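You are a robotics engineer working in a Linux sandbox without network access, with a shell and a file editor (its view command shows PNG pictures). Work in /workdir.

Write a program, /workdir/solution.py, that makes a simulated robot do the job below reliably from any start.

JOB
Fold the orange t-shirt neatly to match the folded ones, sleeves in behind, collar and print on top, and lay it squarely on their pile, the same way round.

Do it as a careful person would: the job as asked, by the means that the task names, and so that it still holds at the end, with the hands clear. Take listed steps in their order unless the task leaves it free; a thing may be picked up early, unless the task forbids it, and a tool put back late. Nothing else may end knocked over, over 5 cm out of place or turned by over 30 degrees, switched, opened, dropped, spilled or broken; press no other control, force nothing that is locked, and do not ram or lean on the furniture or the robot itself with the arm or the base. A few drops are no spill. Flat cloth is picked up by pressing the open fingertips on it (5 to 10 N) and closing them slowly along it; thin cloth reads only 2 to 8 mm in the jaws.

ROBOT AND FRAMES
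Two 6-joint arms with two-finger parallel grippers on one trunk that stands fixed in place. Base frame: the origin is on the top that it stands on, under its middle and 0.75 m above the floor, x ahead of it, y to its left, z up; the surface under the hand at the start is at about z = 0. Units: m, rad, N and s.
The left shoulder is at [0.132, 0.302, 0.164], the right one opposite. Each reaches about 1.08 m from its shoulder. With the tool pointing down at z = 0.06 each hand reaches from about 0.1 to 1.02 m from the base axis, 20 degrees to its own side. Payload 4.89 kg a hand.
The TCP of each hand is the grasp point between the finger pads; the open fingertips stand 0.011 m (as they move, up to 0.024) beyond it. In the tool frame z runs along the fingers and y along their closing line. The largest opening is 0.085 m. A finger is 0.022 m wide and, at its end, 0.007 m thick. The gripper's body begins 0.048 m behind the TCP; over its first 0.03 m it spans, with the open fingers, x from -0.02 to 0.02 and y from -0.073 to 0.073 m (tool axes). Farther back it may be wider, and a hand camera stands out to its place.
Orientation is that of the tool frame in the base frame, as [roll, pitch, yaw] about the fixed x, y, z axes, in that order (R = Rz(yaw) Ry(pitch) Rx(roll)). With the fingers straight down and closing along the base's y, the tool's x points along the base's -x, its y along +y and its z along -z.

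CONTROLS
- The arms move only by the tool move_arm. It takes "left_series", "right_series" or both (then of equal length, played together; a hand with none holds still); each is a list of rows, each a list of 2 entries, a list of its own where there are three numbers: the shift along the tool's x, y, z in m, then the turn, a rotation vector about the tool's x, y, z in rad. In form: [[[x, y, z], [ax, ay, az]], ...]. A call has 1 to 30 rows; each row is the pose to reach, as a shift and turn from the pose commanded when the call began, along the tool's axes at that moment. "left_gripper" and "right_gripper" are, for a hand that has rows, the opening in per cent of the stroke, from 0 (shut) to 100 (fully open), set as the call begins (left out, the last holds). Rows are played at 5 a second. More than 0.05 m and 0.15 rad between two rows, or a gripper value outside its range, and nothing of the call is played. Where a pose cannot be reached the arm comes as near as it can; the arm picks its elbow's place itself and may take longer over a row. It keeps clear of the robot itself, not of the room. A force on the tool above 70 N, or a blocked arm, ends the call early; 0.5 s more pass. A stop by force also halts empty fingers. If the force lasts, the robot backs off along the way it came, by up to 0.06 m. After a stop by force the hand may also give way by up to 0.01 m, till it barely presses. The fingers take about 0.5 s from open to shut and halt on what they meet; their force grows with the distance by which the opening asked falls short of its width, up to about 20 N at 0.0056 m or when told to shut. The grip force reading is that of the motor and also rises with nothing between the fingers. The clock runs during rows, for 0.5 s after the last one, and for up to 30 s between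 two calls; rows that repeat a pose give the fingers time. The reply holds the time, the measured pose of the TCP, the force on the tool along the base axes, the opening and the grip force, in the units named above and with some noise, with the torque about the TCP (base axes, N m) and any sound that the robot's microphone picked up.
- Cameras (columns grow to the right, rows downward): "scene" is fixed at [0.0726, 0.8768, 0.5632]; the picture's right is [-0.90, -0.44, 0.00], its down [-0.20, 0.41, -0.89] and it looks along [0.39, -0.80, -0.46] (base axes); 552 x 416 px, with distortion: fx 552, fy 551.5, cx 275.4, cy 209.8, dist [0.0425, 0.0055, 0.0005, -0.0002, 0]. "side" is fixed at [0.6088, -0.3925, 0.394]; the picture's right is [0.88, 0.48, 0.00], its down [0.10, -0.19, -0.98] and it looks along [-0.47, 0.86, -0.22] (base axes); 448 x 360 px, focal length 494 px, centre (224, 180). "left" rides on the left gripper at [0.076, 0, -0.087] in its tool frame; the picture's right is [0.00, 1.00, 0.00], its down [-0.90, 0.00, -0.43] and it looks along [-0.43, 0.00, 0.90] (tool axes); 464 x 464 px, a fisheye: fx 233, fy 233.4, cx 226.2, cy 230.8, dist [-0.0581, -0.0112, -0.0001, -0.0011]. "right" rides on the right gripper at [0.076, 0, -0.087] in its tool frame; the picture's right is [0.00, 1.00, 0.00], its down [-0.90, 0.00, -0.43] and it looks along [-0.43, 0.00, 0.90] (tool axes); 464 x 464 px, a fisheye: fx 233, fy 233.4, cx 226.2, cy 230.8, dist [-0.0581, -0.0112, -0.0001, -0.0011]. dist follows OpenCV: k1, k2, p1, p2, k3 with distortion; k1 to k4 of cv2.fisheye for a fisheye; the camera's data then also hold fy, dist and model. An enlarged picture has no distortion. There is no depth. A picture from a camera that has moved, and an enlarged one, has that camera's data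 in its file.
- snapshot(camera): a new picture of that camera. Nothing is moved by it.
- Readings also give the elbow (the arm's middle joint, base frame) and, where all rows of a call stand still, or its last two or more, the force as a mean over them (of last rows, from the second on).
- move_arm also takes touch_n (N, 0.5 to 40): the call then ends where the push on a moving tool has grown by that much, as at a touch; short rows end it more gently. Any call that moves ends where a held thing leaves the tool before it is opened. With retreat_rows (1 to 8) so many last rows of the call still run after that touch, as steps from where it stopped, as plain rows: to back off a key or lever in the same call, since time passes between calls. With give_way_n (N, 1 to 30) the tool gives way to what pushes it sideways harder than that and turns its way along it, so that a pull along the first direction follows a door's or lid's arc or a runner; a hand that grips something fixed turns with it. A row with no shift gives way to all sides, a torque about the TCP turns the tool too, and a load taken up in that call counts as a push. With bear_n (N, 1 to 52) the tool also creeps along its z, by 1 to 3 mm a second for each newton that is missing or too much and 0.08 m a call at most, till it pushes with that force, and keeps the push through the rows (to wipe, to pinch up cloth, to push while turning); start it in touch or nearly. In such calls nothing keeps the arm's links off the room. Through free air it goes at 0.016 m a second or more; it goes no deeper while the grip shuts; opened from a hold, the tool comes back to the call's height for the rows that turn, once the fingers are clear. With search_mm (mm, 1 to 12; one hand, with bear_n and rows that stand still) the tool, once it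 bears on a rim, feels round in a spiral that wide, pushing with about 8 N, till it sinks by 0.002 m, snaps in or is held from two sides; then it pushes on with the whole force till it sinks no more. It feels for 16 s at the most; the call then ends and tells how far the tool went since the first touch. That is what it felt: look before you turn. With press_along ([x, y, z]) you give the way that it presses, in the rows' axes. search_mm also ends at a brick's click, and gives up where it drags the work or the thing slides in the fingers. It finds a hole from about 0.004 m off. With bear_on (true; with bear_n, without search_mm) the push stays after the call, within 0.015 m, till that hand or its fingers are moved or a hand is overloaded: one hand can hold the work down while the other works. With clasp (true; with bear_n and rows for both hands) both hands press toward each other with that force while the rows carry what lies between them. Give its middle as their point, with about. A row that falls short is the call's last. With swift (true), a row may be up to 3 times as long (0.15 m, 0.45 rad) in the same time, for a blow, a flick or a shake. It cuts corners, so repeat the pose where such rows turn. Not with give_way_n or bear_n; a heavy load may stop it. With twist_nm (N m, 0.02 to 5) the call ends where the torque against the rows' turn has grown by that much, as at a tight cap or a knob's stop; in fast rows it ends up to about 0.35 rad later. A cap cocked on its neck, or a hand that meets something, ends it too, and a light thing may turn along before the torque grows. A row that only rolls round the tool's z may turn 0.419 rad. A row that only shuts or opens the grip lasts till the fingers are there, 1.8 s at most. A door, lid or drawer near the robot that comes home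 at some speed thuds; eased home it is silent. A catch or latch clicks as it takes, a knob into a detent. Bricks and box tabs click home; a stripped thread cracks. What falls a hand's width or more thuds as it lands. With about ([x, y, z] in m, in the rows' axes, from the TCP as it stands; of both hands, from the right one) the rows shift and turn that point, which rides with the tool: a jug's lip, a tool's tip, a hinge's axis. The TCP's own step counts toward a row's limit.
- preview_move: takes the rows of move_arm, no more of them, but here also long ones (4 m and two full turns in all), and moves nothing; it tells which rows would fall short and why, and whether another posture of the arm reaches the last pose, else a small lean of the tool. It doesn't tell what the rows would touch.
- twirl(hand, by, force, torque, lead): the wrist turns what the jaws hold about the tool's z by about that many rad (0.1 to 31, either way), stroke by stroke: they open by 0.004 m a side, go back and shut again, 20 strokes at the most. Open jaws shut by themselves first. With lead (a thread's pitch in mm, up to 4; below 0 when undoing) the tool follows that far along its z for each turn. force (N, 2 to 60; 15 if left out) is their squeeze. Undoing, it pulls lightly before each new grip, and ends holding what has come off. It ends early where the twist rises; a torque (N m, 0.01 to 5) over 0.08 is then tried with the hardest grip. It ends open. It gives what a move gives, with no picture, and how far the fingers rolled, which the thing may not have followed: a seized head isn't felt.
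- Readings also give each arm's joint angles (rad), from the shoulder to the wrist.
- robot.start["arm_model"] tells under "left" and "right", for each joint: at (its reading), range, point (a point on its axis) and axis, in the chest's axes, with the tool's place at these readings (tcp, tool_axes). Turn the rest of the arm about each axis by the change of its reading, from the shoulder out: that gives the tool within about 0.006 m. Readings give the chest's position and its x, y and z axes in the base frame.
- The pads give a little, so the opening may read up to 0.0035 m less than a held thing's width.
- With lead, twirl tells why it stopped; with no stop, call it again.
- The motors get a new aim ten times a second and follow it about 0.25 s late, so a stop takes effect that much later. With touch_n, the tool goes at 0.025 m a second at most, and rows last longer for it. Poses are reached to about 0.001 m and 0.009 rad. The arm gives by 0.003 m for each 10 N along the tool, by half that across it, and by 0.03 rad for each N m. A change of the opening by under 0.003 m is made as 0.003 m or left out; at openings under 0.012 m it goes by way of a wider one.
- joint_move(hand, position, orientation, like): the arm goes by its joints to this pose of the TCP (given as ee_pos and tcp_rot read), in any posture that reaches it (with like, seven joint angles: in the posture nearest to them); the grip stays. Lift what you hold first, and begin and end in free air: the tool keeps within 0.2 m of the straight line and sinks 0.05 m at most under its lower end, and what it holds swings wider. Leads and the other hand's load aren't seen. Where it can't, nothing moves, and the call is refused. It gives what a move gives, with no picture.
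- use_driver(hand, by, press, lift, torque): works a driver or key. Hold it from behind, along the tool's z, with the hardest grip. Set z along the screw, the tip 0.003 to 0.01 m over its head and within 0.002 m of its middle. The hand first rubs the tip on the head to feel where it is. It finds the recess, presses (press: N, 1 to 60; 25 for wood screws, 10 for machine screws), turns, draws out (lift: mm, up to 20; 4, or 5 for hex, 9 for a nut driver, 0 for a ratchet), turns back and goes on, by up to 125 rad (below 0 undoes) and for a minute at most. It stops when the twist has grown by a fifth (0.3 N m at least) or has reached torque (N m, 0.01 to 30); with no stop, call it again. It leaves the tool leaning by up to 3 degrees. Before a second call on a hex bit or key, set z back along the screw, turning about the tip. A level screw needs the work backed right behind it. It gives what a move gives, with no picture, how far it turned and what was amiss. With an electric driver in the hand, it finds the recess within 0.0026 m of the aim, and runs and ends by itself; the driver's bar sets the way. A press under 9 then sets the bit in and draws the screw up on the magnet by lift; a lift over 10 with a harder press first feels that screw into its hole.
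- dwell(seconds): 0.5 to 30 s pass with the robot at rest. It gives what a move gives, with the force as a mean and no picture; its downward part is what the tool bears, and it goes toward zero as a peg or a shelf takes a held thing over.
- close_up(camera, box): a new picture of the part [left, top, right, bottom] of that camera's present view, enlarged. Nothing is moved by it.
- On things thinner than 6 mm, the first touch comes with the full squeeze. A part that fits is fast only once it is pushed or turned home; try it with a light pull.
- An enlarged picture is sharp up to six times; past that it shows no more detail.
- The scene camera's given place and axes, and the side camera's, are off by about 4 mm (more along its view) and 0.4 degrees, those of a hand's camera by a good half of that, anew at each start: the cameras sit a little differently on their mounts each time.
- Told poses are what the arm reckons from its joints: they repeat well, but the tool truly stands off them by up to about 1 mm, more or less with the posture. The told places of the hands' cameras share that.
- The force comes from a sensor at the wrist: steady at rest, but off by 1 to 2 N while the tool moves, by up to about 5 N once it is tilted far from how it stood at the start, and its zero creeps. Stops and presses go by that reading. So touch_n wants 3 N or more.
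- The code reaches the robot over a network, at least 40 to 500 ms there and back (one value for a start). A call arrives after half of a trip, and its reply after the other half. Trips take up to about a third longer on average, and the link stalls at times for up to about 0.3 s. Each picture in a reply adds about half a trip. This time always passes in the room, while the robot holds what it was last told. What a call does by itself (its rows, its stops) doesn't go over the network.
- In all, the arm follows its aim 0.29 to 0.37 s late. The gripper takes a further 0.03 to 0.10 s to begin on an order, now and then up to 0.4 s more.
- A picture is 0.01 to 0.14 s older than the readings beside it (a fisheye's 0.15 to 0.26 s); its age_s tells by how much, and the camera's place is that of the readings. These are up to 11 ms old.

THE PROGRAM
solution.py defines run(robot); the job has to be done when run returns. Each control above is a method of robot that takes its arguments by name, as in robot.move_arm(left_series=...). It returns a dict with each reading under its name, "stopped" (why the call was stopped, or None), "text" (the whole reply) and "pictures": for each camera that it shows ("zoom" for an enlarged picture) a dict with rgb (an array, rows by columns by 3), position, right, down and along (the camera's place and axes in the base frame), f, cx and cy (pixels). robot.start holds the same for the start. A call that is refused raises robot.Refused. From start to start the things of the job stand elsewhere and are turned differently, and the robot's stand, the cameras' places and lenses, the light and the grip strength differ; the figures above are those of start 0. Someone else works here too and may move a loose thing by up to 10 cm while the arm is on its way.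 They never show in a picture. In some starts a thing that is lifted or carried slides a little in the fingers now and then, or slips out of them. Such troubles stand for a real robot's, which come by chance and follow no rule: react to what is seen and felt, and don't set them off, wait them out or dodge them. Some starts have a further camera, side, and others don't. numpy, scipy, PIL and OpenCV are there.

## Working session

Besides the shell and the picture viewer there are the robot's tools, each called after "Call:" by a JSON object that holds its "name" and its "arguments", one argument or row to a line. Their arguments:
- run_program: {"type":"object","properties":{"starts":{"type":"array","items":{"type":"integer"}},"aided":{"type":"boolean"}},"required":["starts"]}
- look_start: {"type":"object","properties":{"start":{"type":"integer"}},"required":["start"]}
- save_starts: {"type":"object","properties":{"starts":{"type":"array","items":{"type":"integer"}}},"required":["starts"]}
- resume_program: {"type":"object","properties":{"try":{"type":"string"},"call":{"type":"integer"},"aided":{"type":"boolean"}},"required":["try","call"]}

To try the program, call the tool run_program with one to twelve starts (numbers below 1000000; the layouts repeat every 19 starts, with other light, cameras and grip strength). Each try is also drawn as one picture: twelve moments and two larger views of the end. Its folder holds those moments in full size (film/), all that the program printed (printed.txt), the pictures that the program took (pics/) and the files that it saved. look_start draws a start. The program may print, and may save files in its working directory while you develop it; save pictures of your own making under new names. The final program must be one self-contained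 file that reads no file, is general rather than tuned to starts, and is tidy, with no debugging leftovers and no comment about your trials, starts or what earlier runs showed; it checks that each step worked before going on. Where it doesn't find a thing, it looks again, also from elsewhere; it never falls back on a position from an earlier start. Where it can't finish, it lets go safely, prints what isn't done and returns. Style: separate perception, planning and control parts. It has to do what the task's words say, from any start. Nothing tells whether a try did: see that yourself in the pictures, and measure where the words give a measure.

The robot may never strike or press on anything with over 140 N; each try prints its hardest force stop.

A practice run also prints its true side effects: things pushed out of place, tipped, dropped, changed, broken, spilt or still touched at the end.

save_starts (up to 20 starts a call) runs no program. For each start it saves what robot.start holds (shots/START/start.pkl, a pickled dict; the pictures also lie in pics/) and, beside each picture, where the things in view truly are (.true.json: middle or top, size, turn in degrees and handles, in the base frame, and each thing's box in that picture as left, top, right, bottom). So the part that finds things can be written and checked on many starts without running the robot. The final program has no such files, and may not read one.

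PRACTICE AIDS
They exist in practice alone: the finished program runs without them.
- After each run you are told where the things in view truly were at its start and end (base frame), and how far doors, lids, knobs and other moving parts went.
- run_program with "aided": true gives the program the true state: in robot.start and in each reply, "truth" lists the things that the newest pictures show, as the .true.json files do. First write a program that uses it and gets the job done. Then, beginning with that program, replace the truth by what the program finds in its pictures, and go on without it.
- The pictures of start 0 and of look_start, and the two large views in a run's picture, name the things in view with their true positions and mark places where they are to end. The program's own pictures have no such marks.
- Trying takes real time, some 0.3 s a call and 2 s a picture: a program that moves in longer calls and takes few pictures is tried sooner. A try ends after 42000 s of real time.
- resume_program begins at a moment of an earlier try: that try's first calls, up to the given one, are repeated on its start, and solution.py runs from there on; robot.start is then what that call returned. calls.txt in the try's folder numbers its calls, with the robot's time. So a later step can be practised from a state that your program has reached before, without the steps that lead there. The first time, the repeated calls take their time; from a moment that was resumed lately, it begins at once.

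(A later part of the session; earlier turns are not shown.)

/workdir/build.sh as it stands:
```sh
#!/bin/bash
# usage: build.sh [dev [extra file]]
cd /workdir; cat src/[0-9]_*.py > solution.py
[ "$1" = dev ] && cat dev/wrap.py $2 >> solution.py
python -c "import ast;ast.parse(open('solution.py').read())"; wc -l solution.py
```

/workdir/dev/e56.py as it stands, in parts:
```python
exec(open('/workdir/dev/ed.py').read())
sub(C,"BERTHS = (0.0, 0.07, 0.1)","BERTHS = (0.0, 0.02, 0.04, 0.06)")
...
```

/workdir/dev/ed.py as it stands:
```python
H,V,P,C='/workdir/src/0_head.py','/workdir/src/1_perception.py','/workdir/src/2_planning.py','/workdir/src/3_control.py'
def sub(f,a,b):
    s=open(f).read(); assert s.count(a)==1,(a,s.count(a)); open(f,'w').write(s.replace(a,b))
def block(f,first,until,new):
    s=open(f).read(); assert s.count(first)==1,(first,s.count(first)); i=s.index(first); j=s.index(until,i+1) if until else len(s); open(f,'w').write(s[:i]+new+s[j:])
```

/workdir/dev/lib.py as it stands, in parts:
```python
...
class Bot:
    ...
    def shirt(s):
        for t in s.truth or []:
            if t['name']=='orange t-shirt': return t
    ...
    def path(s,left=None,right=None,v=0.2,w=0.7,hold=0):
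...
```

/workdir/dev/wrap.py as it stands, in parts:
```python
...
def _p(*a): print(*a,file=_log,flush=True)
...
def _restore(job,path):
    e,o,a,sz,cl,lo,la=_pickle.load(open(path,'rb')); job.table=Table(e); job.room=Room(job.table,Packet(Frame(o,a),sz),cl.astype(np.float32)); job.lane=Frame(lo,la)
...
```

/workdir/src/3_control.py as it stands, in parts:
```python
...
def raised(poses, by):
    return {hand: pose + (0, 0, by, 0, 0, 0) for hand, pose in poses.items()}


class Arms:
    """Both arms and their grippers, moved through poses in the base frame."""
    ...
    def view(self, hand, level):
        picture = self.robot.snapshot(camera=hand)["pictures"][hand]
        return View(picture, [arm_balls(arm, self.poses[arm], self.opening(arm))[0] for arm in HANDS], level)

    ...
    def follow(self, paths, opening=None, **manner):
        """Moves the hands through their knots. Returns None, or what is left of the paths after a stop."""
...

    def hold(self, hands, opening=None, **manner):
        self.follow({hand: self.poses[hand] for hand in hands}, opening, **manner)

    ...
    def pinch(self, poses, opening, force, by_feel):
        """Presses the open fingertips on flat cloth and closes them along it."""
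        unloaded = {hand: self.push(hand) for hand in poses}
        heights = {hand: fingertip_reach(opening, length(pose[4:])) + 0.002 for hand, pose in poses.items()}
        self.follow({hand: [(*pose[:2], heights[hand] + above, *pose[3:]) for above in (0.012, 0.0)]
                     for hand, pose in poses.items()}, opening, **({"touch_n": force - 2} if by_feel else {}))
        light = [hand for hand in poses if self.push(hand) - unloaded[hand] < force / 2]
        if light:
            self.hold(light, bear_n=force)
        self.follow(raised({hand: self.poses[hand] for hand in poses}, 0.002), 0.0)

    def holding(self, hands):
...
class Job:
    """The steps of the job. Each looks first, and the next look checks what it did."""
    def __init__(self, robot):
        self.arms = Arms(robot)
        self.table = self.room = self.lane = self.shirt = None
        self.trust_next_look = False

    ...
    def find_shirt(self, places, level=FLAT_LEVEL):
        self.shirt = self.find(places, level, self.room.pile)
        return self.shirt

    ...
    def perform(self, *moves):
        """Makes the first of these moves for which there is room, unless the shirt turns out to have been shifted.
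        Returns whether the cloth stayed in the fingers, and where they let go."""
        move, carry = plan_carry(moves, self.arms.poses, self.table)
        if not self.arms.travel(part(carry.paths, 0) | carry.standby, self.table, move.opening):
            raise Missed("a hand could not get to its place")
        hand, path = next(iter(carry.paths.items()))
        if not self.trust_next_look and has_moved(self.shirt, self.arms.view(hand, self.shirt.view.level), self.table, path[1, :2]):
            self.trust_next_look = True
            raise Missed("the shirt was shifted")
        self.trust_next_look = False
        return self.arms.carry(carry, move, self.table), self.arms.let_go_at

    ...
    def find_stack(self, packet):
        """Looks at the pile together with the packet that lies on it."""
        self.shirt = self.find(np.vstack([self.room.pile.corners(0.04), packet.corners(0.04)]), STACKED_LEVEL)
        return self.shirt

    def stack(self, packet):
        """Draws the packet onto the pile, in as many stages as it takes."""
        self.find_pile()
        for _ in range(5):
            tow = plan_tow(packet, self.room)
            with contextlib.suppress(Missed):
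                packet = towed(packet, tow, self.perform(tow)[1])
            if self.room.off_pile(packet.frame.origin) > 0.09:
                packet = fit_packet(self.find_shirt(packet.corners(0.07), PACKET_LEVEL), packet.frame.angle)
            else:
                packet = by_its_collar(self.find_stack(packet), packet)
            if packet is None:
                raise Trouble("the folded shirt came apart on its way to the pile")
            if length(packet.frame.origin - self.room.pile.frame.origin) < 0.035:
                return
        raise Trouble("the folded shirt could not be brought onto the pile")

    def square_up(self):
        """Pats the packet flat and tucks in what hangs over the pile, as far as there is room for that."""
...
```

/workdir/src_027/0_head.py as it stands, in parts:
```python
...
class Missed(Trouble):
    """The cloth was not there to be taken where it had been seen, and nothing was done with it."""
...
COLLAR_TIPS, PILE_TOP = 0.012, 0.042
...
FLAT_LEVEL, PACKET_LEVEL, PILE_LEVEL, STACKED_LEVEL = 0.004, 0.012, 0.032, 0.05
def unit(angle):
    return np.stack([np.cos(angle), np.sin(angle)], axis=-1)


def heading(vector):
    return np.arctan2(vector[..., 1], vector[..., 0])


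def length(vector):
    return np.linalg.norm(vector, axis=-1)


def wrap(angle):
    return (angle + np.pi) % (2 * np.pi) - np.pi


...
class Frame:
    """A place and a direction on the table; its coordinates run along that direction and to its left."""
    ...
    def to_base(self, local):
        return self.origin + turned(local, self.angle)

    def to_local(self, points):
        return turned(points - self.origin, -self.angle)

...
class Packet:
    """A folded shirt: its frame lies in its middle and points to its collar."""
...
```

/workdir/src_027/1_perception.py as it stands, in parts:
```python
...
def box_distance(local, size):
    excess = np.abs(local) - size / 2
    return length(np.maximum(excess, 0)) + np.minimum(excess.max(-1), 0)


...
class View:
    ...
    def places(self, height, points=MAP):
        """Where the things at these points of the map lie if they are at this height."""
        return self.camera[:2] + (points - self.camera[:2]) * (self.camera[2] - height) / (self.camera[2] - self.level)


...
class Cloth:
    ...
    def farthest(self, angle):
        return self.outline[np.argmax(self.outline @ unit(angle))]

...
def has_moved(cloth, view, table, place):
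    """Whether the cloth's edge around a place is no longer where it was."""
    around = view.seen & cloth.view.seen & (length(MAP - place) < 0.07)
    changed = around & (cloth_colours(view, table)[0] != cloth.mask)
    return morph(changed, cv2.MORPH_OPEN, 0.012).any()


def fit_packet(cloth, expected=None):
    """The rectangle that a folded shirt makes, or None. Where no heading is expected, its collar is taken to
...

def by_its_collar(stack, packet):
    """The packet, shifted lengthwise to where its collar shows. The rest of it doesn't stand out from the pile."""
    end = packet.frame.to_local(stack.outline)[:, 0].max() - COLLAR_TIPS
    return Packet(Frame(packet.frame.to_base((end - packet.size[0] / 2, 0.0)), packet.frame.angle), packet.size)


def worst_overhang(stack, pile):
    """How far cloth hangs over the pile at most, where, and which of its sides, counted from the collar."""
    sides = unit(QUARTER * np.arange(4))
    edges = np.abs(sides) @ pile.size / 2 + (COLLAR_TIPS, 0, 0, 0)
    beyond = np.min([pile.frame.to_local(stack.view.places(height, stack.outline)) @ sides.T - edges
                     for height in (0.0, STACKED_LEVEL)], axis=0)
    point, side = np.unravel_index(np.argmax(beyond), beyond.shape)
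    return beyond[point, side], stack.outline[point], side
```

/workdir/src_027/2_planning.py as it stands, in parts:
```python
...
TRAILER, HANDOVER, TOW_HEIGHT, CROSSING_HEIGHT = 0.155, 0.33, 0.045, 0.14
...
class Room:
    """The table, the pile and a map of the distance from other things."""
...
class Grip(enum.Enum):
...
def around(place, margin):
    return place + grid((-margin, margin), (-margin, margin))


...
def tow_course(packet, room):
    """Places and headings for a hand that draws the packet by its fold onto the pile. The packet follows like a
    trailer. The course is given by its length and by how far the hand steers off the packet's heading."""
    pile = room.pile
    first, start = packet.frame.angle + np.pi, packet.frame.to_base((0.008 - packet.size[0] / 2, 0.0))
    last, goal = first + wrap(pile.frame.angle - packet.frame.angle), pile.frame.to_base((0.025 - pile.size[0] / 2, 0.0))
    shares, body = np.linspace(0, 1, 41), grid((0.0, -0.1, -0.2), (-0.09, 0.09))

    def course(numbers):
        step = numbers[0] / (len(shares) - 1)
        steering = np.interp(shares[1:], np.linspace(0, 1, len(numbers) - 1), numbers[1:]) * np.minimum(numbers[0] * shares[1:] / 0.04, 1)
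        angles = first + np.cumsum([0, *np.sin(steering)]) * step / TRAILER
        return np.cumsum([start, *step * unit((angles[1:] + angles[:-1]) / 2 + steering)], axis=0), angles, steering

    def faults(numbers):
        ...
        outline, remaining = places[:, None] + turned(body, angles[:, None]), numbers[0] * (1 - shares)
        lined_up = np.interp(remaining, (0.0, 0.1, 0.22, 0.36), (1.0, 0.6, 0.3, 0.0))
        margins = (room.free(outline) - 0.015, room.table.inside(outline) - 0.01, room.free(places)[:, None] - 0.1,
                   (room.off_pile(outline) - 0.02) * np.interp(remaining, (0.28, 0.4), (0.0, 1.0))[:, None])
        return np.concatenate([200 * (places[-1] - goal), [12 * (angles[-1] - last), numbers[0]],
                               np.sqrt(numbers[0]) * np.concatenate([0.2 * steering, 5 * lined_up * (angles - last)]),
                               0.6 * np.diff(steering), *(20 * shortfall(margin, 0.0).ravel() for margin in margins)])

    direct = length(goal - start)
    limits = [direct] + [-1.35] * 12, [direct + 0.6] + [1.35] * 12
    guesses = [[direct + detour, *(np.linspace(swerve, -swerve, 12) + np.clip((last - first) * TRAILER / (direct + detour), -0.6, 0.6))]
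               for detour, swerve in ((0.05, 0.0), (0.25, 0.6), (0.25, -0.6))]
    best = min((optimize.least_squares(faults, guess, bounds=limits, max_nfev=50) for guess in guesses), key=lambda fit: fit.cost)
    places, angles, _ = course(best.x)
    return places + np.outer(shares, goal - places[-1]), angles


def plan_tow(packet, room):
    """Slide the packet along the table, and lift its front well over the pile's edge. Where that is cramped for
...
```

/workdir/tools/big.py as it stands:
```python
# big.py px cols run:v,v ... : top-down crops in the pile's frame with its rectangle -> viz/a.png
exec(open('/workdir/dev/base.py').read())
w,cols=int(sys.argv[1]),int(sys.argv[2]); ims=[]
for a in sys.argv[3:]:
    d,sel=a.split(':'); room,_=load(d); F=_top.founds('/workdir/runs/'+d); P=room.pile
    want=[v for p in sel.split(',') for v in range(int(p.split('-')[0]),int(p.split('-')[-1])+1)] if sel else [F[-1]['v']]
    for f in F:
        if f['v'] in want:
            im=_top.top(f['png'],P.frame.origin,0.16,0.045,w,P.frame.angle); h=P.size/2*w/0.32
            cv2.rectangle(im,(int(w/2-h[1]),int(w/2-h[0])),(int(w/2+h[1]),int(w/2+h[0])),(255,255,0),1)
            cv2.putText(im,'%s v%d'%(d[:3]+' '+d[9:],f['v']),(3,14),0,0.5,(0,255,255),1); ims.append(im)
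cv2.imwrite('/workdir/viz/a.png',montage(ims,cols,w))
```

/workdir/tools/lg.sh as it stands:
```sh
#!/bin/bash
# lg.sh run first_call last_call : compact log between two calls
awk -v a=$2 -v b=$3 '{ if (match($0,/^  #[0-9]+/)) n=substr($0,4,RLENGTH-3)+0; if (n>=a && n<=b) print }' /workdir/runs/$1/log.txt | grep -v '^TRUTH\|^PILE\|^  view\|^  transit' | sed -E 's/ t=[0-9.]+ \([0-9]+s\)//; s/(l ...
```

Call:
{"name": "resume_program", "arguments": {
  "try": "027_start304",
  "call": 70,
  "aided": true
}}

```text
start 304: the program ran to its end; ended at 188 s after 13 calls; force stops 0; side effects: none; picture: runs/028_start304/film.png
truly, at the start (base frame, m): orange t-shirt middle [0.285, 0.34, 0.034], its own corners (two of the hem, then the upper outer ends) [[0.365, 0.335, 0.001], [0.293, 0.332, 0.001], [0.243, 0.441, 0.001], [0.331, 0.273, 0.001]], the middle of its top edge [0.206, 0.361, 0.01], 18% lying open; window handle middle [0.779, 0.006, 0.377], turned to 0.0 degrees (shut 0.0, open 90.0)
truly, at the end (base frame, m): orange t-shirt middle [0.123, -0.231, 0.059], its own corners (two of the hem, then the upper outer ends) [[0.281, -0.195, 0.022], [0.217, -0.312, 0.054], [0.122, -0.284, 0.049], [0.064, -0.237, 0.067]], the middle of its top edge [0.198, -0.282, 0.083], 27% lying open; folded orange t-shirt middle [0.115, -0.224, 0.031], turned -111.0 degrees; folded orange t-shirt middle [0.121, -0.223, 0.01], turned -112.0 degrees; red plug middle [0.212, -0.441, 0.007], turned 90.0 degrees
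truly, parts that move: window handle turns from 0 (shut) to 90 (open) degrees: 0 at the start, 0 to 0 on the way, 0 at the end; window sash turns from 0 (shut) to 80 (open) degrees: 0 at the start, 0 to 0 on the way, 0 at the end
243 s real, t=188
```

```bash
cd /workdir; export OMP_NUM_THREADS=1 OPENBLAS_NUM_THREADS=1; python tools/big.py 420 3 027_start304:10 028_start304: ; cp viz/a.png viz/b.png; python - <<'E'
import cv2,numpy as np,glob
a=cv2.imread('/workdir/viz/b.png')[:,:840]
fs=sorted(glob.glob('/workdir/runs/028_start304/film/*.png')); print(fs)
cv2.imwrite('/workdir/viz/a.png',a)
E
```

```text
['/workdir/runs/028_start304/film/00_0s.png', '/workdir/runs/028_start304/film/01_45s.png', '/workdir/runs/028_start304/film/02_62s.png', '/workdir/runs/028_start304/film/03_68s.png', '/workdir/runs/028_start304/film/04_83s.png', '/workdir/runs/028_start304/film/05_94s.png', '/workdir/runs/028_start304/film/06_110s.png', '/workdir/runs/028_start304/film/07_125s.png', '/workdir/runs/028_start304/film/08_142s.png', '/workdir/runs/028_start304/film/09_150s.png', '/workdir/runs/028_start304/film/10_169s.png', '/workdir/runs/028_start304/film/11_188s.png']
```

View /workdir/viz/a.png

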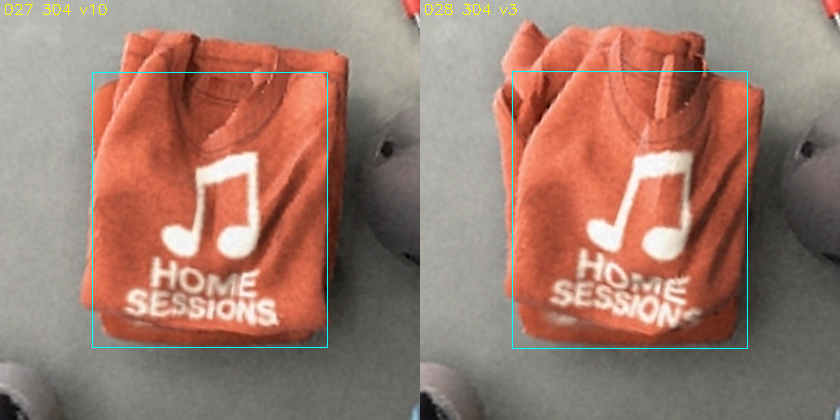

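```bash
cd /workdir; for d in runs/027_*; do echo "$(basename $d) $(awk '/^STEP plan_tow/{f=1} /^STEP plan_pat/{f=0} f&&/gripper=0.0/{p=1} f&&p&&/ o=0.00/{match($0,/\[[^]]*\] o=[0-9.]*/); s=substr($0,RSTART,RLENGTH); sub(/.*, /,"",s); printf "%s | ", s}' $d/log.txt) $(grep ONPILE $d/log.txt)"; done; grep -h "CARRY" runs/027_start304/log.txt | tail -3; grep -A1 "STEP plan_tow" runs/027_*/log.txt | grep CARRY | cut -c1-130
```

```text
027_start304 0.028] o=0.0036 | 0.137] o=0.0036 | 0.084] o=0.0036 |  ONPILE [0.021, 0.005]
027_start305 0.027] o=0.0045 | 0.044] o=0.0045 | 0.085] o=0.0045 |  ONPILE [0.002, -0.002]
027_start307 0.027] o=0.0059 | 0.044] o=0.0053 | 0.029] o=0.0046 | 0.085] o=0.0046 |  ONPILE [0.003, -0.009]
027_start308 0.03] o=0.0060 | 0.039] o=0.0051 | 0.046] o=0.0051 | 0.03] o=0.0060 | 0.079] o=0.0060 |  ONPILE [-0.008, -0.01]
027_start310 0.029] o=0.0076 | 0.038] o=0.0065 | 0.028] o=0.0072 | 0.08] o=0.0065 |  ONPILE [0.004, -0.009]
027_start311 0.029] o=0.0053 | 0.119] o=0.0045 | 0.086] o=0.0045 |  ONPILE [0.001, -0.005]
027_start312 0.029] o=0.0063 | 0.04] o=0.0053 | 0.029] o=0.0063 | 0.088] o=0.0056 |  ONPILE [-0.005, -0.004]
027_start313 0.029] o=0.0043 | 0.04] o=0.0043 | 0.082] o=0.0041 |  ONPILE [-0.004, -0.007]
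027_start315 0.028] o=0.0044 | 0.04] o=0.0041 | 0.028] o=0.0044 | 0.082] o=0.0044 |  ONPILE [0.0, -0.005]
027_start316 0.027] o=0.0060 | 0.118] o=0.0039 | 0.085] o=0.0039 |  ONPILE [-0.0, -0.001]
027_start319 0.028] o=0.0048 | 0.04] o=0.0040 | 0.045] o=0.0040 | 0.028] o=0.0040 | 0.085] o=0.0036 |  ONPILE [0.001, -0.008]
027_start321 0.028] o=0.0040 | 0.043] o=0.0036 | 0.081] o=0.0036 |  ONPILE [0.003, -0.001]
CARRY cost 0.0 gap 0.043 cpu 0.4 l [0.394, 0.06] yaw -35 lean [0.0, 0.0]
CARRY cost 0.0 gap 0.058 cpu 0.3 l [0.048, -0.203] yaw -20 lean [0.0, 0.0]
CARRY cost 0.0 gap 0.102 cpu 0.1 l [0.288, -0.238] yaw -20 lean [0.0, 0.0]
runs/027_start304/log.txt-CARRY cost 0.0 gap 0.043 cpu 0.4 l [0.394, 0.06] yaw -35 lean [0.0, 0.0]
runs/027_start305/log.txt-CARRY cost 3.3 gap 0.023 cpu 0.4 r [0.386, -0.009] yaw 135 lean [0.0, 0.0]
runs/027_start307/log.txt-CARRY cost 3.8 gap 0.026 cpu 0.6 l [0.392, 0.051] yaw -42 lean [0.0, 0.0]
runs/027_start307/log.txt-CARRY cost 2.0 gap 0.024 cpu 0.2 r [-0.164, -0.252] yaw 89 lean [0.0, 0.1]
runs/027_start308/log.txt-CARRY cost 4.1 gap 0.028 cpu 0.7 l [0.37, 0.053] yaw -40 lean [0.0, 0.0]
runs/027_start308/log.txt-CARRY cost 2.1 gap 0.020 cpu 0.2 r [-0.174, -0.241] yaw 79 lean [0.0, 0.0]
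runs/027_start310/log.txt-CARRY cost 3.7 gap 0.032 cpu 0.5 l [0.384, -0.003] yaw -50 lean [0.0, 0.0]
runs/027_start310/log.txt-CARRY cost 1.6 gap 0.022 cpu 0.2 r [-0.147, -0.227] yaw 83 lean [0.0, 0.0]
runs/027_start311/log.txt-CARRY cost 0.7 gap 0.023 cpu 0.5 r [0.317, 0.035] yaw 134 lean [0.0, 0.0]
runs/027_start312/log.txt-CARRY cost 3.7 gap 0.028 cpu 0.5 l [0.37, -0.008] yaw -47 lean [0.0, 0.0]
runs/027_start312/log.txt-CARRY cost 1.1 gap 0.022 cpu 0.1 r [-0.149, -0.297] yaw 99 lean [-0.03, 0.2]
runs/027_start313/log.txt-CARRY cost 3.4 gap 0.023 cpu 0.5 r [0.396, -0.016] yaw 137 lean [0.0, 0.0]
runs/027_start315/log.txt-CARRY cost 3.5 gap 0.030 cpu 0.4 l [0.389, -0.013] yaw -46 lean [0.0, 0.0]
runs/027_start315/log.txt-CARRY cost 1.1 gap 0.029 cpu 0.2 r [-0.118, -0.253] yaw 94 lean [-0.01, 0.2]
runs/027_start316/log.txt-CARRY cost 0.1 gap 0.030 cpu 0.4 l [0.491, 0.083] yaw 16 lean [0.0, 0.0]
runs/027_start319/log.txt-CARRY cost 3.8 gap 0.033 cpu 0.6 l [0.364, 0.039] yaw -40 lean [0.0, 0.0]
runs/027_start319/log.txt-CARRY cost 2.2 gap 0.024 cpu 0.2 r [-0.163, -0.274] yaw 94 lean [-0.01, 0.1]
runs/027_start321/log.txt-CARRY cost 3.1 gap 0.024 cpu 0.4 r [0.316, -0.008] yaw 144 lean [0.0, 0.0]
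```

```bash
cd /workdir; for s in 315 307 319 310; do grep -h "^STEP plan_tow\|^PACKET (" runs/027_start$s/log.txt | tail -3 | tr '\n' ' '; echo; done; cat > dev/x60.py <<'E'
_tc=tow_course
def tow_course(packet,room):
    P=room.pile; g=P.frame.to_base((0.025-P.size[0]/2,0)); a=P.frame.angle+np.radians(_BIAS)
    return _tc(packet,Room(room.table,Packet(Frame(g+(P.size[0]/2-0.025)*unit(a),a),P.size),room.clutter))
def _resume(robot):
    job=Job(robot); _restore(job,'/workdir/runs/%s/room.pkl'%_RUN)
    packet=fit_packet(job.find_shirt(around(np.array(_AT),0.15),PACKET_LEVEL),0.0)
    job.perform(plan_tow(packet,job.room)); by_its_collar(job.find_stack(job.room.pile),job.room.pile); worst_overhang(job.shirt,job.room.pile)
E
echo "_RUN='027_start315'; _AT=(-0.02,-0.25); _BIAS=-5" > dev/x_par.py; ./build.sh dev "dev/x60.py dev/x_par.py"
```

```text
STEP plan_tow after #71 t=193 PACKET ([-0.024, -0.251], 4.3, [0.206, 0.182]) STEP plan_tow after #84 t=227 
STEP plan_tow after #73 t=185 PACKET ([-0.069, -0.255], -0.6, [0.205, 0.182]) STEP plan_tow after #82 t=211 
STEP plan_tow after #70 t=190 PACKET ([-0.07, -0.27], 3.9, [0.203, 0.179]) STEP plan_tow after #84 t=228 
STEP plan_tow after #72 t=195 PACKET ([-0.056, -0.238], -6.8, [0.199, 0.176]) STEP plan_tow after #81 t=221 
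1574 solution.py
```

Call:
{"name": "resume_program", "arguments": {
  "try": "027_start315",
  "call": 84,
  "aided": true
}}

```text
start 315: the program ran to its end; ended at 265 s after 15 calls; force stops 0; side effects: none; picture: runs/029_start315/film.png
truly, at the start (base frame, m): orange t-shirt middle [0.32, 0.118, 0.034], its own corners (two of the hem, then the upper outer ends) [[0.361, 0.05, 0.001], [0.318, 0.107, 0.001], [0.379, 0.21, 0.001], [0.291, 0.042, 0.001]], the middle of its top edge [0.292, 0.196, 0.01], 18% lying open; window handle middle [0.414, -0.405, 0.377], turned to 0.0 degrees (shut 0.0, open 90.0)
truly, at the end (base frame, m): orange t-shirt middle [-0.242, -0.059, 0.056], its own corners (two of the hem, then the upper outer ends) [[-0.145, -0.088, 0.052], [-0.17, -0.126, 0.052], [-0.276, -0.108, 0.051], [-0.235, -0.073, 0.048]], the middle of its top edge [-0.157, -0.118, 0.063], 25% lying open; folded orange t-shirt middle [-0.237, -0.07, 0.031], turned -128.0 degrees; folded orange t-shirt middle [-0.226, -0.072, 0.01], turned -130.0 degrees; red plug middle [-0.304, -0.32, 0.007], turned 45.0 degrees; window handle middle [0.414, -0.405, 0.377], turned to 0.0 degrees (shut 0.0, open 90.0); red plug middle [-0.333, -0.35, 0.007], turned 45.0 degrees
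truly, parts that move: window handle turns from 0 (shut) to 90 (open) degrees: 0 at the start, 0 to 0 on the way, 0 at the end; window sash turns from 0 (shut) to 80 (open) degrees: 0 at the start, 0 to 0 on the way, 0 at the end; synthesizer tune knob turns from 0 (shut) to 270 (open) degrees: 135 at the start, 135 to 135 on the way, 135 at the end; synthesizer speed knob turns from 0 (shut) to 270 (open) degrees: 135 at the start, 135 to 135 on the way, 135 at the end
297 s real, t=265
```

```bash
cd /workdir; export OMP_NUM_THREADS=1 OPENBLAS_NUM_THREADS=1; grep -h "PACKET\|CARRY\|OVER" runs/029_start315/log.txt; python tools/big.py 380 4 027_start315:10,11 029_start315:
```

```text
PACKET ([-0.022, -0.253], 4.0, [0.205, 0.181])
CARRY cost 1.1 gap 0.026 cpu 0.2 r [-0.117, -0.255] yaw 94 lean [-0.01, 0.2]
OVER 0.008 side 3 at [-0.078, -0.096]
```

View /workdir/viz/a.png

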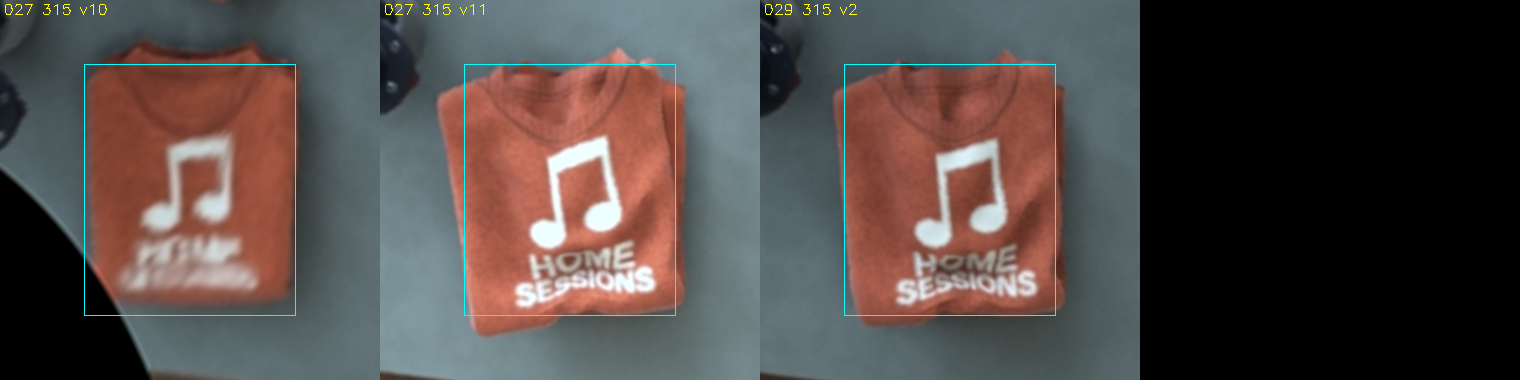

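```bash
cd /workdir; cat > dev/e61.py <<'E'
exec(open('/workdir/dev/ed.py').read())
sub(P,'''    trailer. The course is given by its length and by how far the hand steers off the packet's heading."""
    pile = room.pile
    first, start = packet.frame.angle + np.pi, packet.frame.to_base((0.008 - packet.size[0] / 2, 0.0))
    last, goal = first + wrap(pile.frame.angle - packet.frame.angle), pile.frame.to_base((0.025 - pile.size[0] / 2, 0.0))
''','''    trailer, and lags where it is swung round within a short way. The course is given by its length and by how far
    the hand steers off the packet's heading."""
    pile = room.pile
    start = packet.frame.to_base((0.008 - packet.size[0] / 2, 0.0))
    goal = pile.frame.to_base((0.025 - pile.size[0] / 2, 0.0))
    direct, first = length(goal - start), packet.frame.angle + np.pi
    last = first + wrap(pile.frame.angle - packet.frame.angle) * np.interp(direct, (HANDOVER, 0.4), (1.08, 1.0))
''')
sub(P,"    direct = length(goal - start)\n    limits","    limits")
sub(C,'''        if not self.trust_next_look and has_moved(self.shirt, self.arms.view(hand, self.shirt.view.level), self.table, path[1, :2]):
            self.trust_next_look = True
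            raise Missed("the shirt was shifted")
        self.trust_next_look = False
''','''        self.just_shifted = (not self.just_shifted and move.grip is not Grip.STROKE and
                             has_moved(self.shirt, self.arms.view(hand, self.shirt.view.level), self.table, path[1, :2]))
        if self.just_shifted:
            raise Missed("the shirt was shifted")
''')
sub(C,"self.trust_next_look = False","self.just_shifted = False")
sub(V,"(COLLAR_TIPS, 0, 0, 0)","(COLLAR_TIPS - 0.004, 0, 0, 0)") if False else None
E
python dev/e61.py; cat > dev/x62.py <<'E'
_convey=Arms.convey; _done=[0]
def _drop(self,paths,all_hands=False):
    if _done[0]: return _convey(self,paths,all_hands)
    _done[0]=1; h,p=next(iter(paths.items())); rest=np.concatenate([np.cumsum(length(np.diff(p[::-1,:2],axis=0)))[::-1],[0]]); k=np.argmax(rest<_REST)
    self.follow({h:p[:k]}); self.hold([h],0.02); self.follow({h:p[k:k+2]+(0,0,0.01,0,0,0)}); self.hold([h],0.0); _p('DROPPED'); return False
Arms.convey=_drop
def _resume(robot):
    job=Job(robot); _restore(job,'/workdir/runs/%s/room.pkl'%_RUN)
    packet=fit_packet(job.find_shirt(around(np.array(_AT),0.15),PACKET_LEVEL),_ANG)
    try: job.stack(packet); job.square_up()
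    except Trouble as e: print('Not done',e); _p('TROUBLE',e)
E
echo "_RUN='027_start315'; _AT=(-0.02,-0.25); _ANG=0.0; _REST=0.13" > dev/x_par.py; ./build.sh dev "dev/x62.py dev/x_par.py"
```

```text
1579 solution.py
```

Call:
{"name": "resume_program", "arguments": {
  "try": "027_start315",
  "call": 84,
  "aided": true
}}

```text
start 315: the program ran to its end; ended at 397 s after 88 calls; force stops 0; side effects: none; picture: runs/030_start315/film.png
truly, at the start (base frame, m): orange t-shirt middle [0.32, 0.118, 0.034], its own corners (two of the hem, then the upper outer ends) [[0.361, 0.05, 0.001], [0.318, 0.107, 0.001], [0.379, 0.21, 0.001], [0.291, 0.042, 0.001]], the middle of its top edge [0.292, 0.196, 0.01], 18% lying open; window handle middle [0.414, -0.405, 0.377], turned to 0.0 degrees (shut 0.0, open 90.0)
truly, at the end (base frame, m): orange t-shirt middle [-0.142, -0.138, 0.039], its own corners (two of the hem, then the upper outer ends) [[-0.056, -0.158, 0.01], [-0.097, -0.214, 0.009], [-0.184, -0.19, 0.048], [-0.144, -0.158, 0.033]], the middle of its top edge [-0.072, -0.205, 0.002], 24% lying open; folded orange t-shirt middle [-0.233, -0.069, 0.031], turned -129.0 degrees; folded orange t-shirt middle [-0.214, -0.076, 0.01], turned -129.0 degrees; window handle middle [0.414, -0.405, 0.377], turned to 0.0 degrees (shut 0.0, open 90.0); red plug middle [-0.304, -0.32, 0.007], turned 45.0 degrees
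truly, parts that move: window handle turns from 0 (shut) to 90 (open) degrees: 0 at the start, 0 to 0 on the way, 0 at the end; synthesizer tune knob turns from 0 (shut) to 270 (open) degrees: 135 at the start, 135 to 135 on the way, 135 at the end; synthesizer speed knob turns from 0 (shut) to 270 (open) degrees: 135 at the start, 135 to 135 on the way, 135 at the end
Not done the folded shirt could not be brought onto the pile
1384 s real, t=397
```

```bash
cd /workdir; export OMP_NUM_THREADS=1 OPENBLAS_NUM_THREADS=1; tools/lg.sh 030_start315 1 52 170 | grep -v "view\|FOUND\|PILE {"; python tools/seq.py 300 5 030_start315:1-5
```

```text
 #1 n=11 g=58.8 l [0.294,-0.025,0.42] o=0.0503 F=[0.3,0.1,-0.4] r [-0.075,-0.208,0.393] o=0.0500 F=[-0.2,-0.8,1.0] 
 #3 n=10 g=58.8 l [0.294,-0.025,0.42] o=0.0503 F=[0.5,0.0,-0.5] r [0.027,-0.095,0.376] o=0.0500 F=[-0.1,-0.7,0.5] 
 #5 n=12 g=58.8 l [0.294,-0.025,0.42] o=0.0503 F=[0.4,0.0,-0.5] r [-0.209,-0.274,0.474] o=0.0500 F=[0.4,0.2,0.2] 
PACKET ([-0.022,-0.254],4.1,[0.206,0.182])
 #7 n=10 g=58.8 l [0.294,-0.025,0.42] o=0.0503 F=[0.4,0.3,-0.7] r [-0.294,-0.108,0.324] o=0.0500 F=[0.3,-1.0,0.2] 
PACKET ([-0.239,-0.062],-37.5,[0.211,0.177])
STEP plan_tow after #8 t=244
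CARRY cost 1.1 gap 0.025 cpu 0.2 r [-0.117,-0.256] yaw 94 lean [-0.01,0.2]
 #9 n=19 g=58.8 l [0.294,-0.025,0.42] o=0.0503 F=[0.5,0.0,-0.4] r [-0.116,-0.256,0.116] o=0.0500 F=[-0.6,-0.1,0.6] 
 #11 n=3 g=58.8 r [-0.116,-0.255,0.027] o=0.0508 F=[0.8,-2.4,9.2] 
 #12 n=1 g=0.0 r [-0.116,-0.255,0.029] o=0.0083 F=[-0.1,0.8,8.4] 
 #13 n=11 r [-0.192,-0.098,0.137] o=0.0044 F=[0.1,-1.0,-0.2] 
 #14 n=1 g=23.5 r [-0.192,-0.099,0.137] o=0.0204 F=[0.0,-0.7,0.6] 
 #15 n=2 r [-0.235,-0.078,0.132] o=0.0204 F=[0.7,-0.2,0.1] 
 #16 n=1 g=0.0 r [-0.235,-0.079,0.132] o=0.0000 F=[0.7,-0.5,0.1] 
DROPPED
 #17 n=1 g=58.8 r [-0.235,-0.079,0.132] o=0.0496 F=[0.8,-0.3,0.3] 
 #18 n=2 r [-0.235,-0.079,0.18] o=0.0496 F=[0.2,0.3,-0.4] 
 #19 n=6 g=58.8 l [0.294,-0.025,0.42] o=0.0503 F=[0.7,0.3,-0.2] r [-0.166,-0.054,0.298] o=0.0496 F=[0.2,0.0,0.0] 
ONPILE [0.083,-0.012]
STEP plan_tow after #20 t=267
CARRY cost 0.7 gap 0.028 cpu 0.1 r [-0.256,-0.065] yaw 51 lean [-0.06,-0.08]
 #21 n=6 g=58.8 l [0.294,-0.025,0.42] o=0.0503 F=[0.7,0.2,-0.5] r [-0.255,-0.065,0.158] o=0.0496 F=[0.3,0.1,0.8] 
 #23 n=4 g=58.8 touch_n=4.0 r [-0.256,-0.065,0.062] o=0.0496 F=[0.4,-0.7,0.4] STOP stopped in row 3 (right hand): the force on the tool changed by as much as was asked; t
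 #24 n=1 bear_n=6.0 r [-0.256,-0.065,0.062] o=0.0496 F=[0.8,-0.3,1.1] 
 #25 n=1 g=0.0 r [-0.256,-0.065,0.063] o=0.0000 F=[-0.4,-0.9,1.8] 
 #26 n=1 g=58.8 r [-0.255,-0.065,0.087] o=0.0503 F=[1.1,-0.3,-0.1] 
 #27 n=3 g=58.8 touch_n=6.0 r [-0.255,-0.065,0.063] o=0.0503 F=[0.6,-0.2,-0.2] STOP stopped in row 2 (right hand): the force on the tool changed by as much as was asked; 
 #28 n=1 bear_n=8.0 r [-0.255,-0.065,0.061] o=0.0503 F=[1.0,-0.8,1.9] 
 #29 n=1 g=0.0 r [-0.254,-0.065,0.063] o=0.0000 F=[0.8,-0.4,2.7] 
 #30 n=1 g=58.8 r [-0.256,-0.065,0.087] o=0.0503 F=[0.2,0.1,-0.4] 
 #31 n=3 g=58.8 touch_n=8.0 r [-0.256,-0.065,0.059] o=0.0503 F=[-0.6,-0.4,1.7] STOP stopped in row 2 (right hand): the force on the tool changed by as much as was asked; 
 #32 n=1 bear_n=10.0 r [-0.256,-0.065,0.058] o=0.0508 F=[0.3,-0.8,4.6] 
 #33 n=1 g=0.0 r [-0.255,-0.065,0.06] o=0.0000 F=[0.3,-1.8,7.4] 
 #34 n=1 g=58.8 r [-0.255,-0.065,0.062] o=0.0496 F=[-0.1,-0.5,0.4] 
 #35 n=3 r [-0.254,-0.066,0.156] o=0.0496 F=[0.9,-0.4,-0.4] 
TROUBLE in grasp : the fingers came up empty
 #36 n=7 g=58.8 l [0.294,-0.025,0.42] o=0.0503 F=[0.7,0.1,-0.6] r [-0.166,-0.061,0.319] o=0.0496 F=[0.0,-0.1,-0.4] 
ONPILE [0.086,-0.012]
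STEP plan_tow after #37 t=299
CARRY cost 0.7 gap 0.029 cpu 0.1 r [-0.254,-0.067] yaw 51 lean [-0.06,-0.08]
 #38 n=7 g=58.8 l [0.294,-0.025,0.42] o=0.0503 F=[0.9,0.4,-0.3] r [-0.253,-0.067,0.156] o=0.0496 F=[0.4,-0.3,0.2] 
 #40 n=4 g=58.8 touch_n=4.0 r [-0.253,-0.067,0.063] o=0.0496 F=[0.5,-0.6,-0.6] STOP stopped in row 3 (right hand): the force on the tool changed by as much as was asked; 
 #41 n=1 bear_n=6.0 r [-0.253,-0.067,0.061] o=0.0496 F=[0.0,-0.7,1.0] 
 #42 n=1 g=0.0 r [-0.253,-0.066,0.063] o=0.0000 F=[0.3,0.4,1.9] 
 #43 n=1 g=58.8 r [-0.253,-0.067,0.088] o=0.0503 F=[-0.2,0.0,-0.5] 
 #44 n=3 g=58.8 touch_n=6.0 r [-0.254,-0.067,0.062] o=0.0503 F=[0.6,0.1,-0.3] STOP stopped in row 2 (right hand): the force on the tool changed by as much as was asked; t
 #45 n=1 bear_n=8.0 r [-0.253,-0.067,0.061] o=0.0503 F=[1.2,-0.4,2.0] 
 #46 n=1 g=0.0 r [-0.254,-0.067,0.063] o=0.0000 F=[0.3,-0.7,2.2] 
 #47 n=1 g=58.8 r [-0.254,-0.067,0.088] o=0.0500 F=[0.1,-0.2,0.4] 
 #48 n=3 g=58.8 touch_n=8.0 r [-0.254,-0.067,0.063] o=0.0500 F=[0.2,-0.2,0.7] STOP stopped in row 2 (right hand): the force on the tool changed by as much as was asked; t
 #49 n=1 bear_n=10.0 r [-0.254,-0.067,0.06] o=0.0503 F=[0.7,-0.2,1.1] 
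 #50 n=1 g=0.0 r [-0.253,-0.067,0.063] o=0.0000 F=[-0.1,-1.4,2.3] 
 #51 n=1 g=58.8 r [-0.254,-0.066,0.062] o=0.0503 F=[0.6,-0.4,1.2] 
 #52 n=3 r [-0.254,-0.066,0.158] o=0.0503 F=[0.1,-0.1,-0.3] 
TROUBLE in grasp : the fingers came up emptyTraceback (most recent call last):
  File "/workdir/tools/seq.py", line 7, in <module>
    d,sel=a.split(':'); d='/workdir/runs/'+d; L=open(d+'/log.txt').read(); m=re.search(r'LANE \[(.*?), (.*?)\] (\S+)',L); ang=np.radians(float(m[3]))
                                                                                                                                               ~^^^
TypeError: 'NoneType' object is not subscriptable
```

View /workdir/viz/a.png

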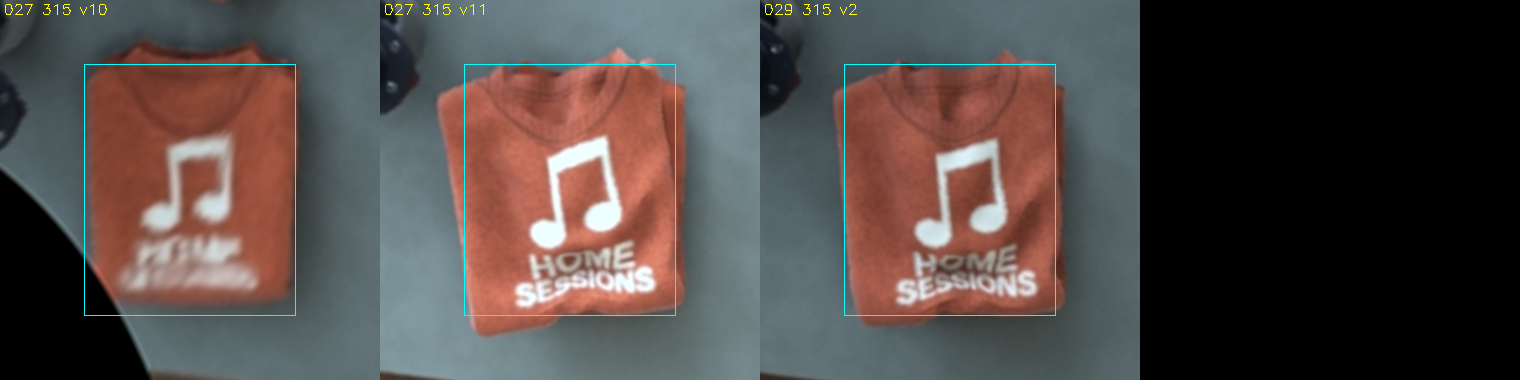

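```bash
cd /workdir; export OMP_NUM_THREADS=1 OPENBLAS_NUM_THREADS=1; sed -i 's/^w,cols=int(sys.argv\[1\]),int(sys.argv\[2\]); ims=\[\]/w,cols=int(sys.argv[1]),int(sys.argv[2]); ims=[]; HALF=float(os.environ.get("HALF",0.16))/; s/P.frame.origin,0.16,/P.frame.origin,HALF,/; s#w/0.32#w/HALF/2#' tools/big.py; HALF=0.26 python tools/big.py 450 3 030_start315:5,6; grep "^FOUND" runs/030_start315/log.txt
```

```text
FOUND v01 #6 c=[-0.021, -0.253] area=0.038 span=0.260 unseen=0.03 white=1427
FOUND v02 #8 c=[-0.238, -0.063] area=0.038 span=0.255 unseen=0.00 white=1627
FOUND v03 #20 c=[-0.205, -0.1] area=0.049 span=0.319 unseen=0.00 white=2573
FOUND v04 #37 c=[-0.201, -0.102] area=0.049 span=0.317 unseen=0.00 white=2560
FOUND v05 #54 c=[-0.197, -0.103] area=0.049 span=0.319 unseen=0.00 white=2579
FOUND v06 #71 c=[-0.191, -0.106] area=0.050 span=0.323 unseen=0.00 white=2616
FOUND v07 #88 c=[-0.196, -0.103] area=0.052 span=0.330 unseen=0.00 white=2694
```

View /workdir/viz/a.png

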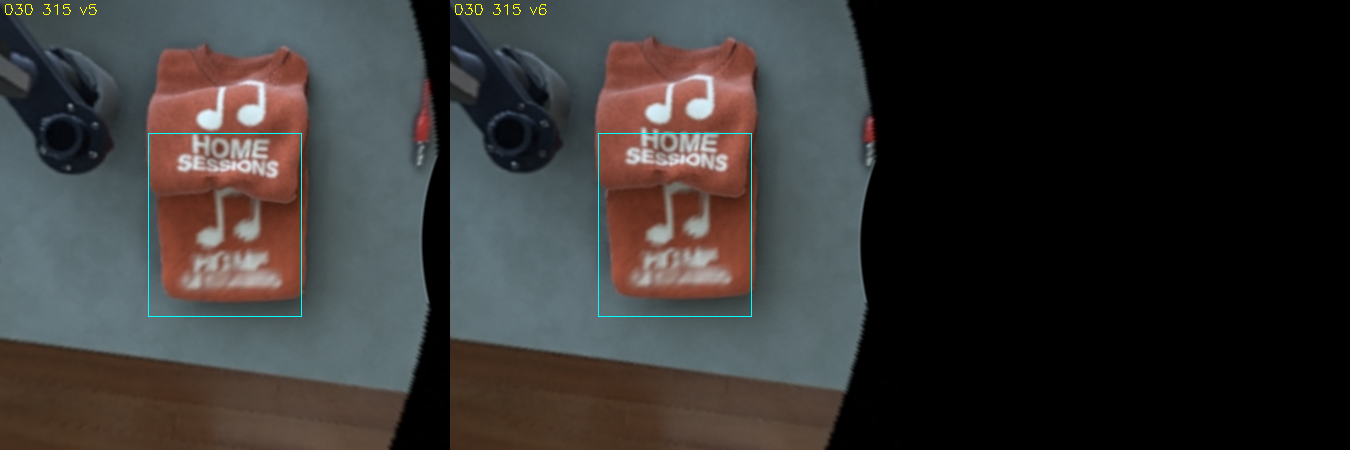

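```bash
cd /workdir; sed -n '84,86p;102,105p' runs/030_start315/calls.txt; cat > dev/e63.py <<'E'
exec(open('/workdir/dev/ed.py').read())
block(V,"def by_its_collar(","def worst_overhang",'''def by_its_collar(stack, packet, pile):
    """The packet, shifted lengthwise to where its collar shows, as the rest of it doesn't stand out from the pile.
    Where it hangs down from the pile, that takes up some of its length."""
    collar = stack.farthest(packet.frame.angle)
    hanging = np.interp(box_distance(pile.frame.to_local(collar), pile.size), (0.035, 0.08), (0.0, 1.0))
    end = packet.frame.to_local(stack.view.places(STACKED_LEVEL - hanging * PILE_TOP, collar))[0] - COLLAR_TIPS
    middle = packet.frame.to_base((end + 0.8 * hanging * PILE_TOP - packet.size[0] / 2, 0.0))
    return Packet(Frame(middle, packet.frame.angle), packet.size)


''')
sub(C,"by_its_collar(self.find_stack(packet), packet)","by_its_collar(self.find_stack(packet), packet, self.room.pile)")
sub(C,'''        if light:
            self.hold(light, bear_n=force)
        self.follow(raised({hand: self.poses[hand] for hand in poses}, 0.002), 0.0)
''','''        if by_feel:
            self.hold(poses, rows=7, bear_n=force)
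            self.hold(poses, 0.0, rows=4, bear_n=force)
            return
        if light:
            self.hold(light, bear_n=force)
        self.follow(raised({hand: self.poses[hand] for hand in poses}, 0.002), 0.0)
''')
sub(C,'''    def hold(self, hands, opening=None, **manner):
        self.follow({hand: self.poses[hand] for hand in hands}, opening, **manner)''','''    def hold(self, hands, opening=None, rows=1, **manner):
        self.follow({hand: [self.poses[hand]] * rows for hand in hands}, opening, **manner)''')
E
python dev/e63.py; cat > dev/x64.py <<'E'
def _resume(robot):
    job=Job(robot); _restore(job,'/workdir/runs/030_start315/room.pkl'); P=job.room.pile
    packet=Packet(Frame(P.frame.to_base((0.083,-0.012)),P.frame.angle+np.radians(-3)),np.array([0.206,0.182]))
    packet=by_its_collar(job.find_stack(packet),packet,P); job.find_pile=lambda:None
    try: job.stack(packet); job.square_up()
    except Trouble as e: print('Not done',e); _p('TROUBLE',e)
E
./build.sh dev "dev/x64.py"
```

```text
84 227.3 s snapshot
85 231.7 s move_arm
86 232.1 s snapshot
102 264.8 s move_arm
103 267.0 s move_arm
104 267.4 s snapshot
105 270.5 s move_arm
1581 solution.py
```

Call:
{"name": "resume_program", "arguments": {
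  "try": "030_start315",
  "call": 104,
  "aided": true
}}

```text
start 315: the program ran to its end; ended at 324 s after 21 calls; force stops 0; side effects: none; picture: runs/031_start315/film.png
truly, at the start (base frame, m): orange t-shirt middle [0.32, 0.118, 0.034], its own corners (two of the hem, then the upper outer ends) [[0.361, 0.05, 0.001], [0.318, 0.107, 0.001], [0.379, 0.21, 0.001], [0.291, 0.042, 0.001]], the middle of its top edge [0.292, 0.196, 0.01], 18% lying open; window handle middle [0.414, -0.405, 0.377], turned to 0.0 degrees (shut 0.0, open 90.0)
truly, at the end (base frame, m): orange t-shirt middle [-0.243, -0.05, 0.054], its own corners (two of the hem, then the upper outer ends) [[-0.142, -0.086, 0.051], [-0.188, -0.134, 0.054], [-0.289, -0.094, 0.051], [-0.241, -0.069, 0.048]], the middle of its top edge [-0.178, -0.127, 0.055], 25% lying open; folded orange t-shirt middle [-0.237, -0.07, 0.031], turned -128.0 degrees; folded orange t-shirt middle [-0.226, -0.072, 0.01], turned -130.0 degrees; red plug middle [-0.304, -0.32, 0.007], turned 45.0 degrees; window handle middle [0.414, -0.405, 0.377], turned to 0.0 degrees (shut 0.0, open 90.0); red plug middle [-0.333, -0.35, 0.007], turned 45.0 degrees; green plug middle [-0.362, -0.379, 0.007], turned 45.0 degrees; red patch lead middle [-0.227, -0.427, 0.003]
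truly, parts that move: window handle turns from 0 (shut) to 90 (open) degrees: 0 at the start, 0 to 0 on the way, 0 at the end; synthesizer tune knob turns from 0 (shut) to 270 (open) degrees: 135 at the start, 135 to 135 on the way, 135 at the end; synthesizer speed knob turns from 0 (shut) to 270 (open) degrees: 135 at the start, 135 to 135 on the way, 135 at the end
537 s real, t=324
```

```bash
cd /workdir; export OMP_NUM_THREADS=1 OPENBLAS_NUM_THREADS=1; tools/lg.sh 031_start315 1 52 150 | grep -v "view\|FOUND\|PILE {\|g=58.8 l"; HALF=0.22 python tools/big.py 380 4 031_start315:1-4
```

```text
ONPILE [0.137,-0.015]
STEP plan_tow after #2 t=270
CARRY cost 0.6 gap 0.031 cpu 0.1 r [-0.212,-0.096] yaw 49 lean [0.0,0.0]
 #5 n=4 g=58.8 touch_n=4.0 r [-0.212,-0.096,0.071] o=0.0500 F=[0.4,-1.1,3.2] STOP stopped in row 3 (right hand): the force on the tool changed by as m
 #6 n=7 bear_n=6.0 r [-0.212,-0.095,0.07] o=0.0500 F=[0.7,-1.7,6.2] 
 #7 n=4 g=0.0 bear_n=6.0 r [-0.212,-0.095,0.073] o=0.0071 F=[1.9,-0.8,5.2] 
 #8 n=7 r [-0.306,-0.018,0.083] o=0.0065 F=[1.2,-1.1,0.4] 
 #9 n=1 g=58.8 r [-0.306,-0.018,0.083] o=0.0503 F=[0.6,-0.7,0.0] 
 #10 n=3 r [-0.321,-0.005,0.183] o=0.0503 F=[0.5,-0.4,-0.4] 
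ONPILE [-0.007,-0.008]
STEP plan_patting after #12 t=296
CARRY cost 4.9 gap 0.019 cpu 0.4 r [-0.289,-0.024] yaw -38 lean [0.24,-0.18]
 #13 n=8 g=70.6 l [0.294,-0.025,0.419] o=0.0604 F=[0.1,-0.1,0.1] r [-0.29,-0.026,0.206] o=0.0604 F=[1.5,0.8,0.1] 
 #14 n=30 r [-0.191,-0.1,0.12] o=0.0604 F=[0.2,-0.6,-0.5] 
 #15 n=3 r [-0.171,-0.1,0.22] o=0.0604 F=[0.0,-0.6,0.6] 
OVER 0.018 side 2 at [-0.123,-0.059]
STEP plan_tuck after #17 t=310
CARRY cost 0.1 gap 0.031 cpu 0.1 r [-0.39,-0.008] yaw -38 lean [0.0,0.0]
 #18 n=12 g=70.6 l [0.294,-0.025,0.42] o=0.0604 F=[0.6,-0.2,0.0] r [-0.39,-0.008,0.152] o=0.0604 F=[1.1,-0.6,0.3] 
 #19 n=12 r [-0.37,-0.024,0.162] o=0.0609 F=[-0.5,0.1,-0.5] 
OVER 0.015 side 2 at [-0.121,-0.062]
CALLS 21
```

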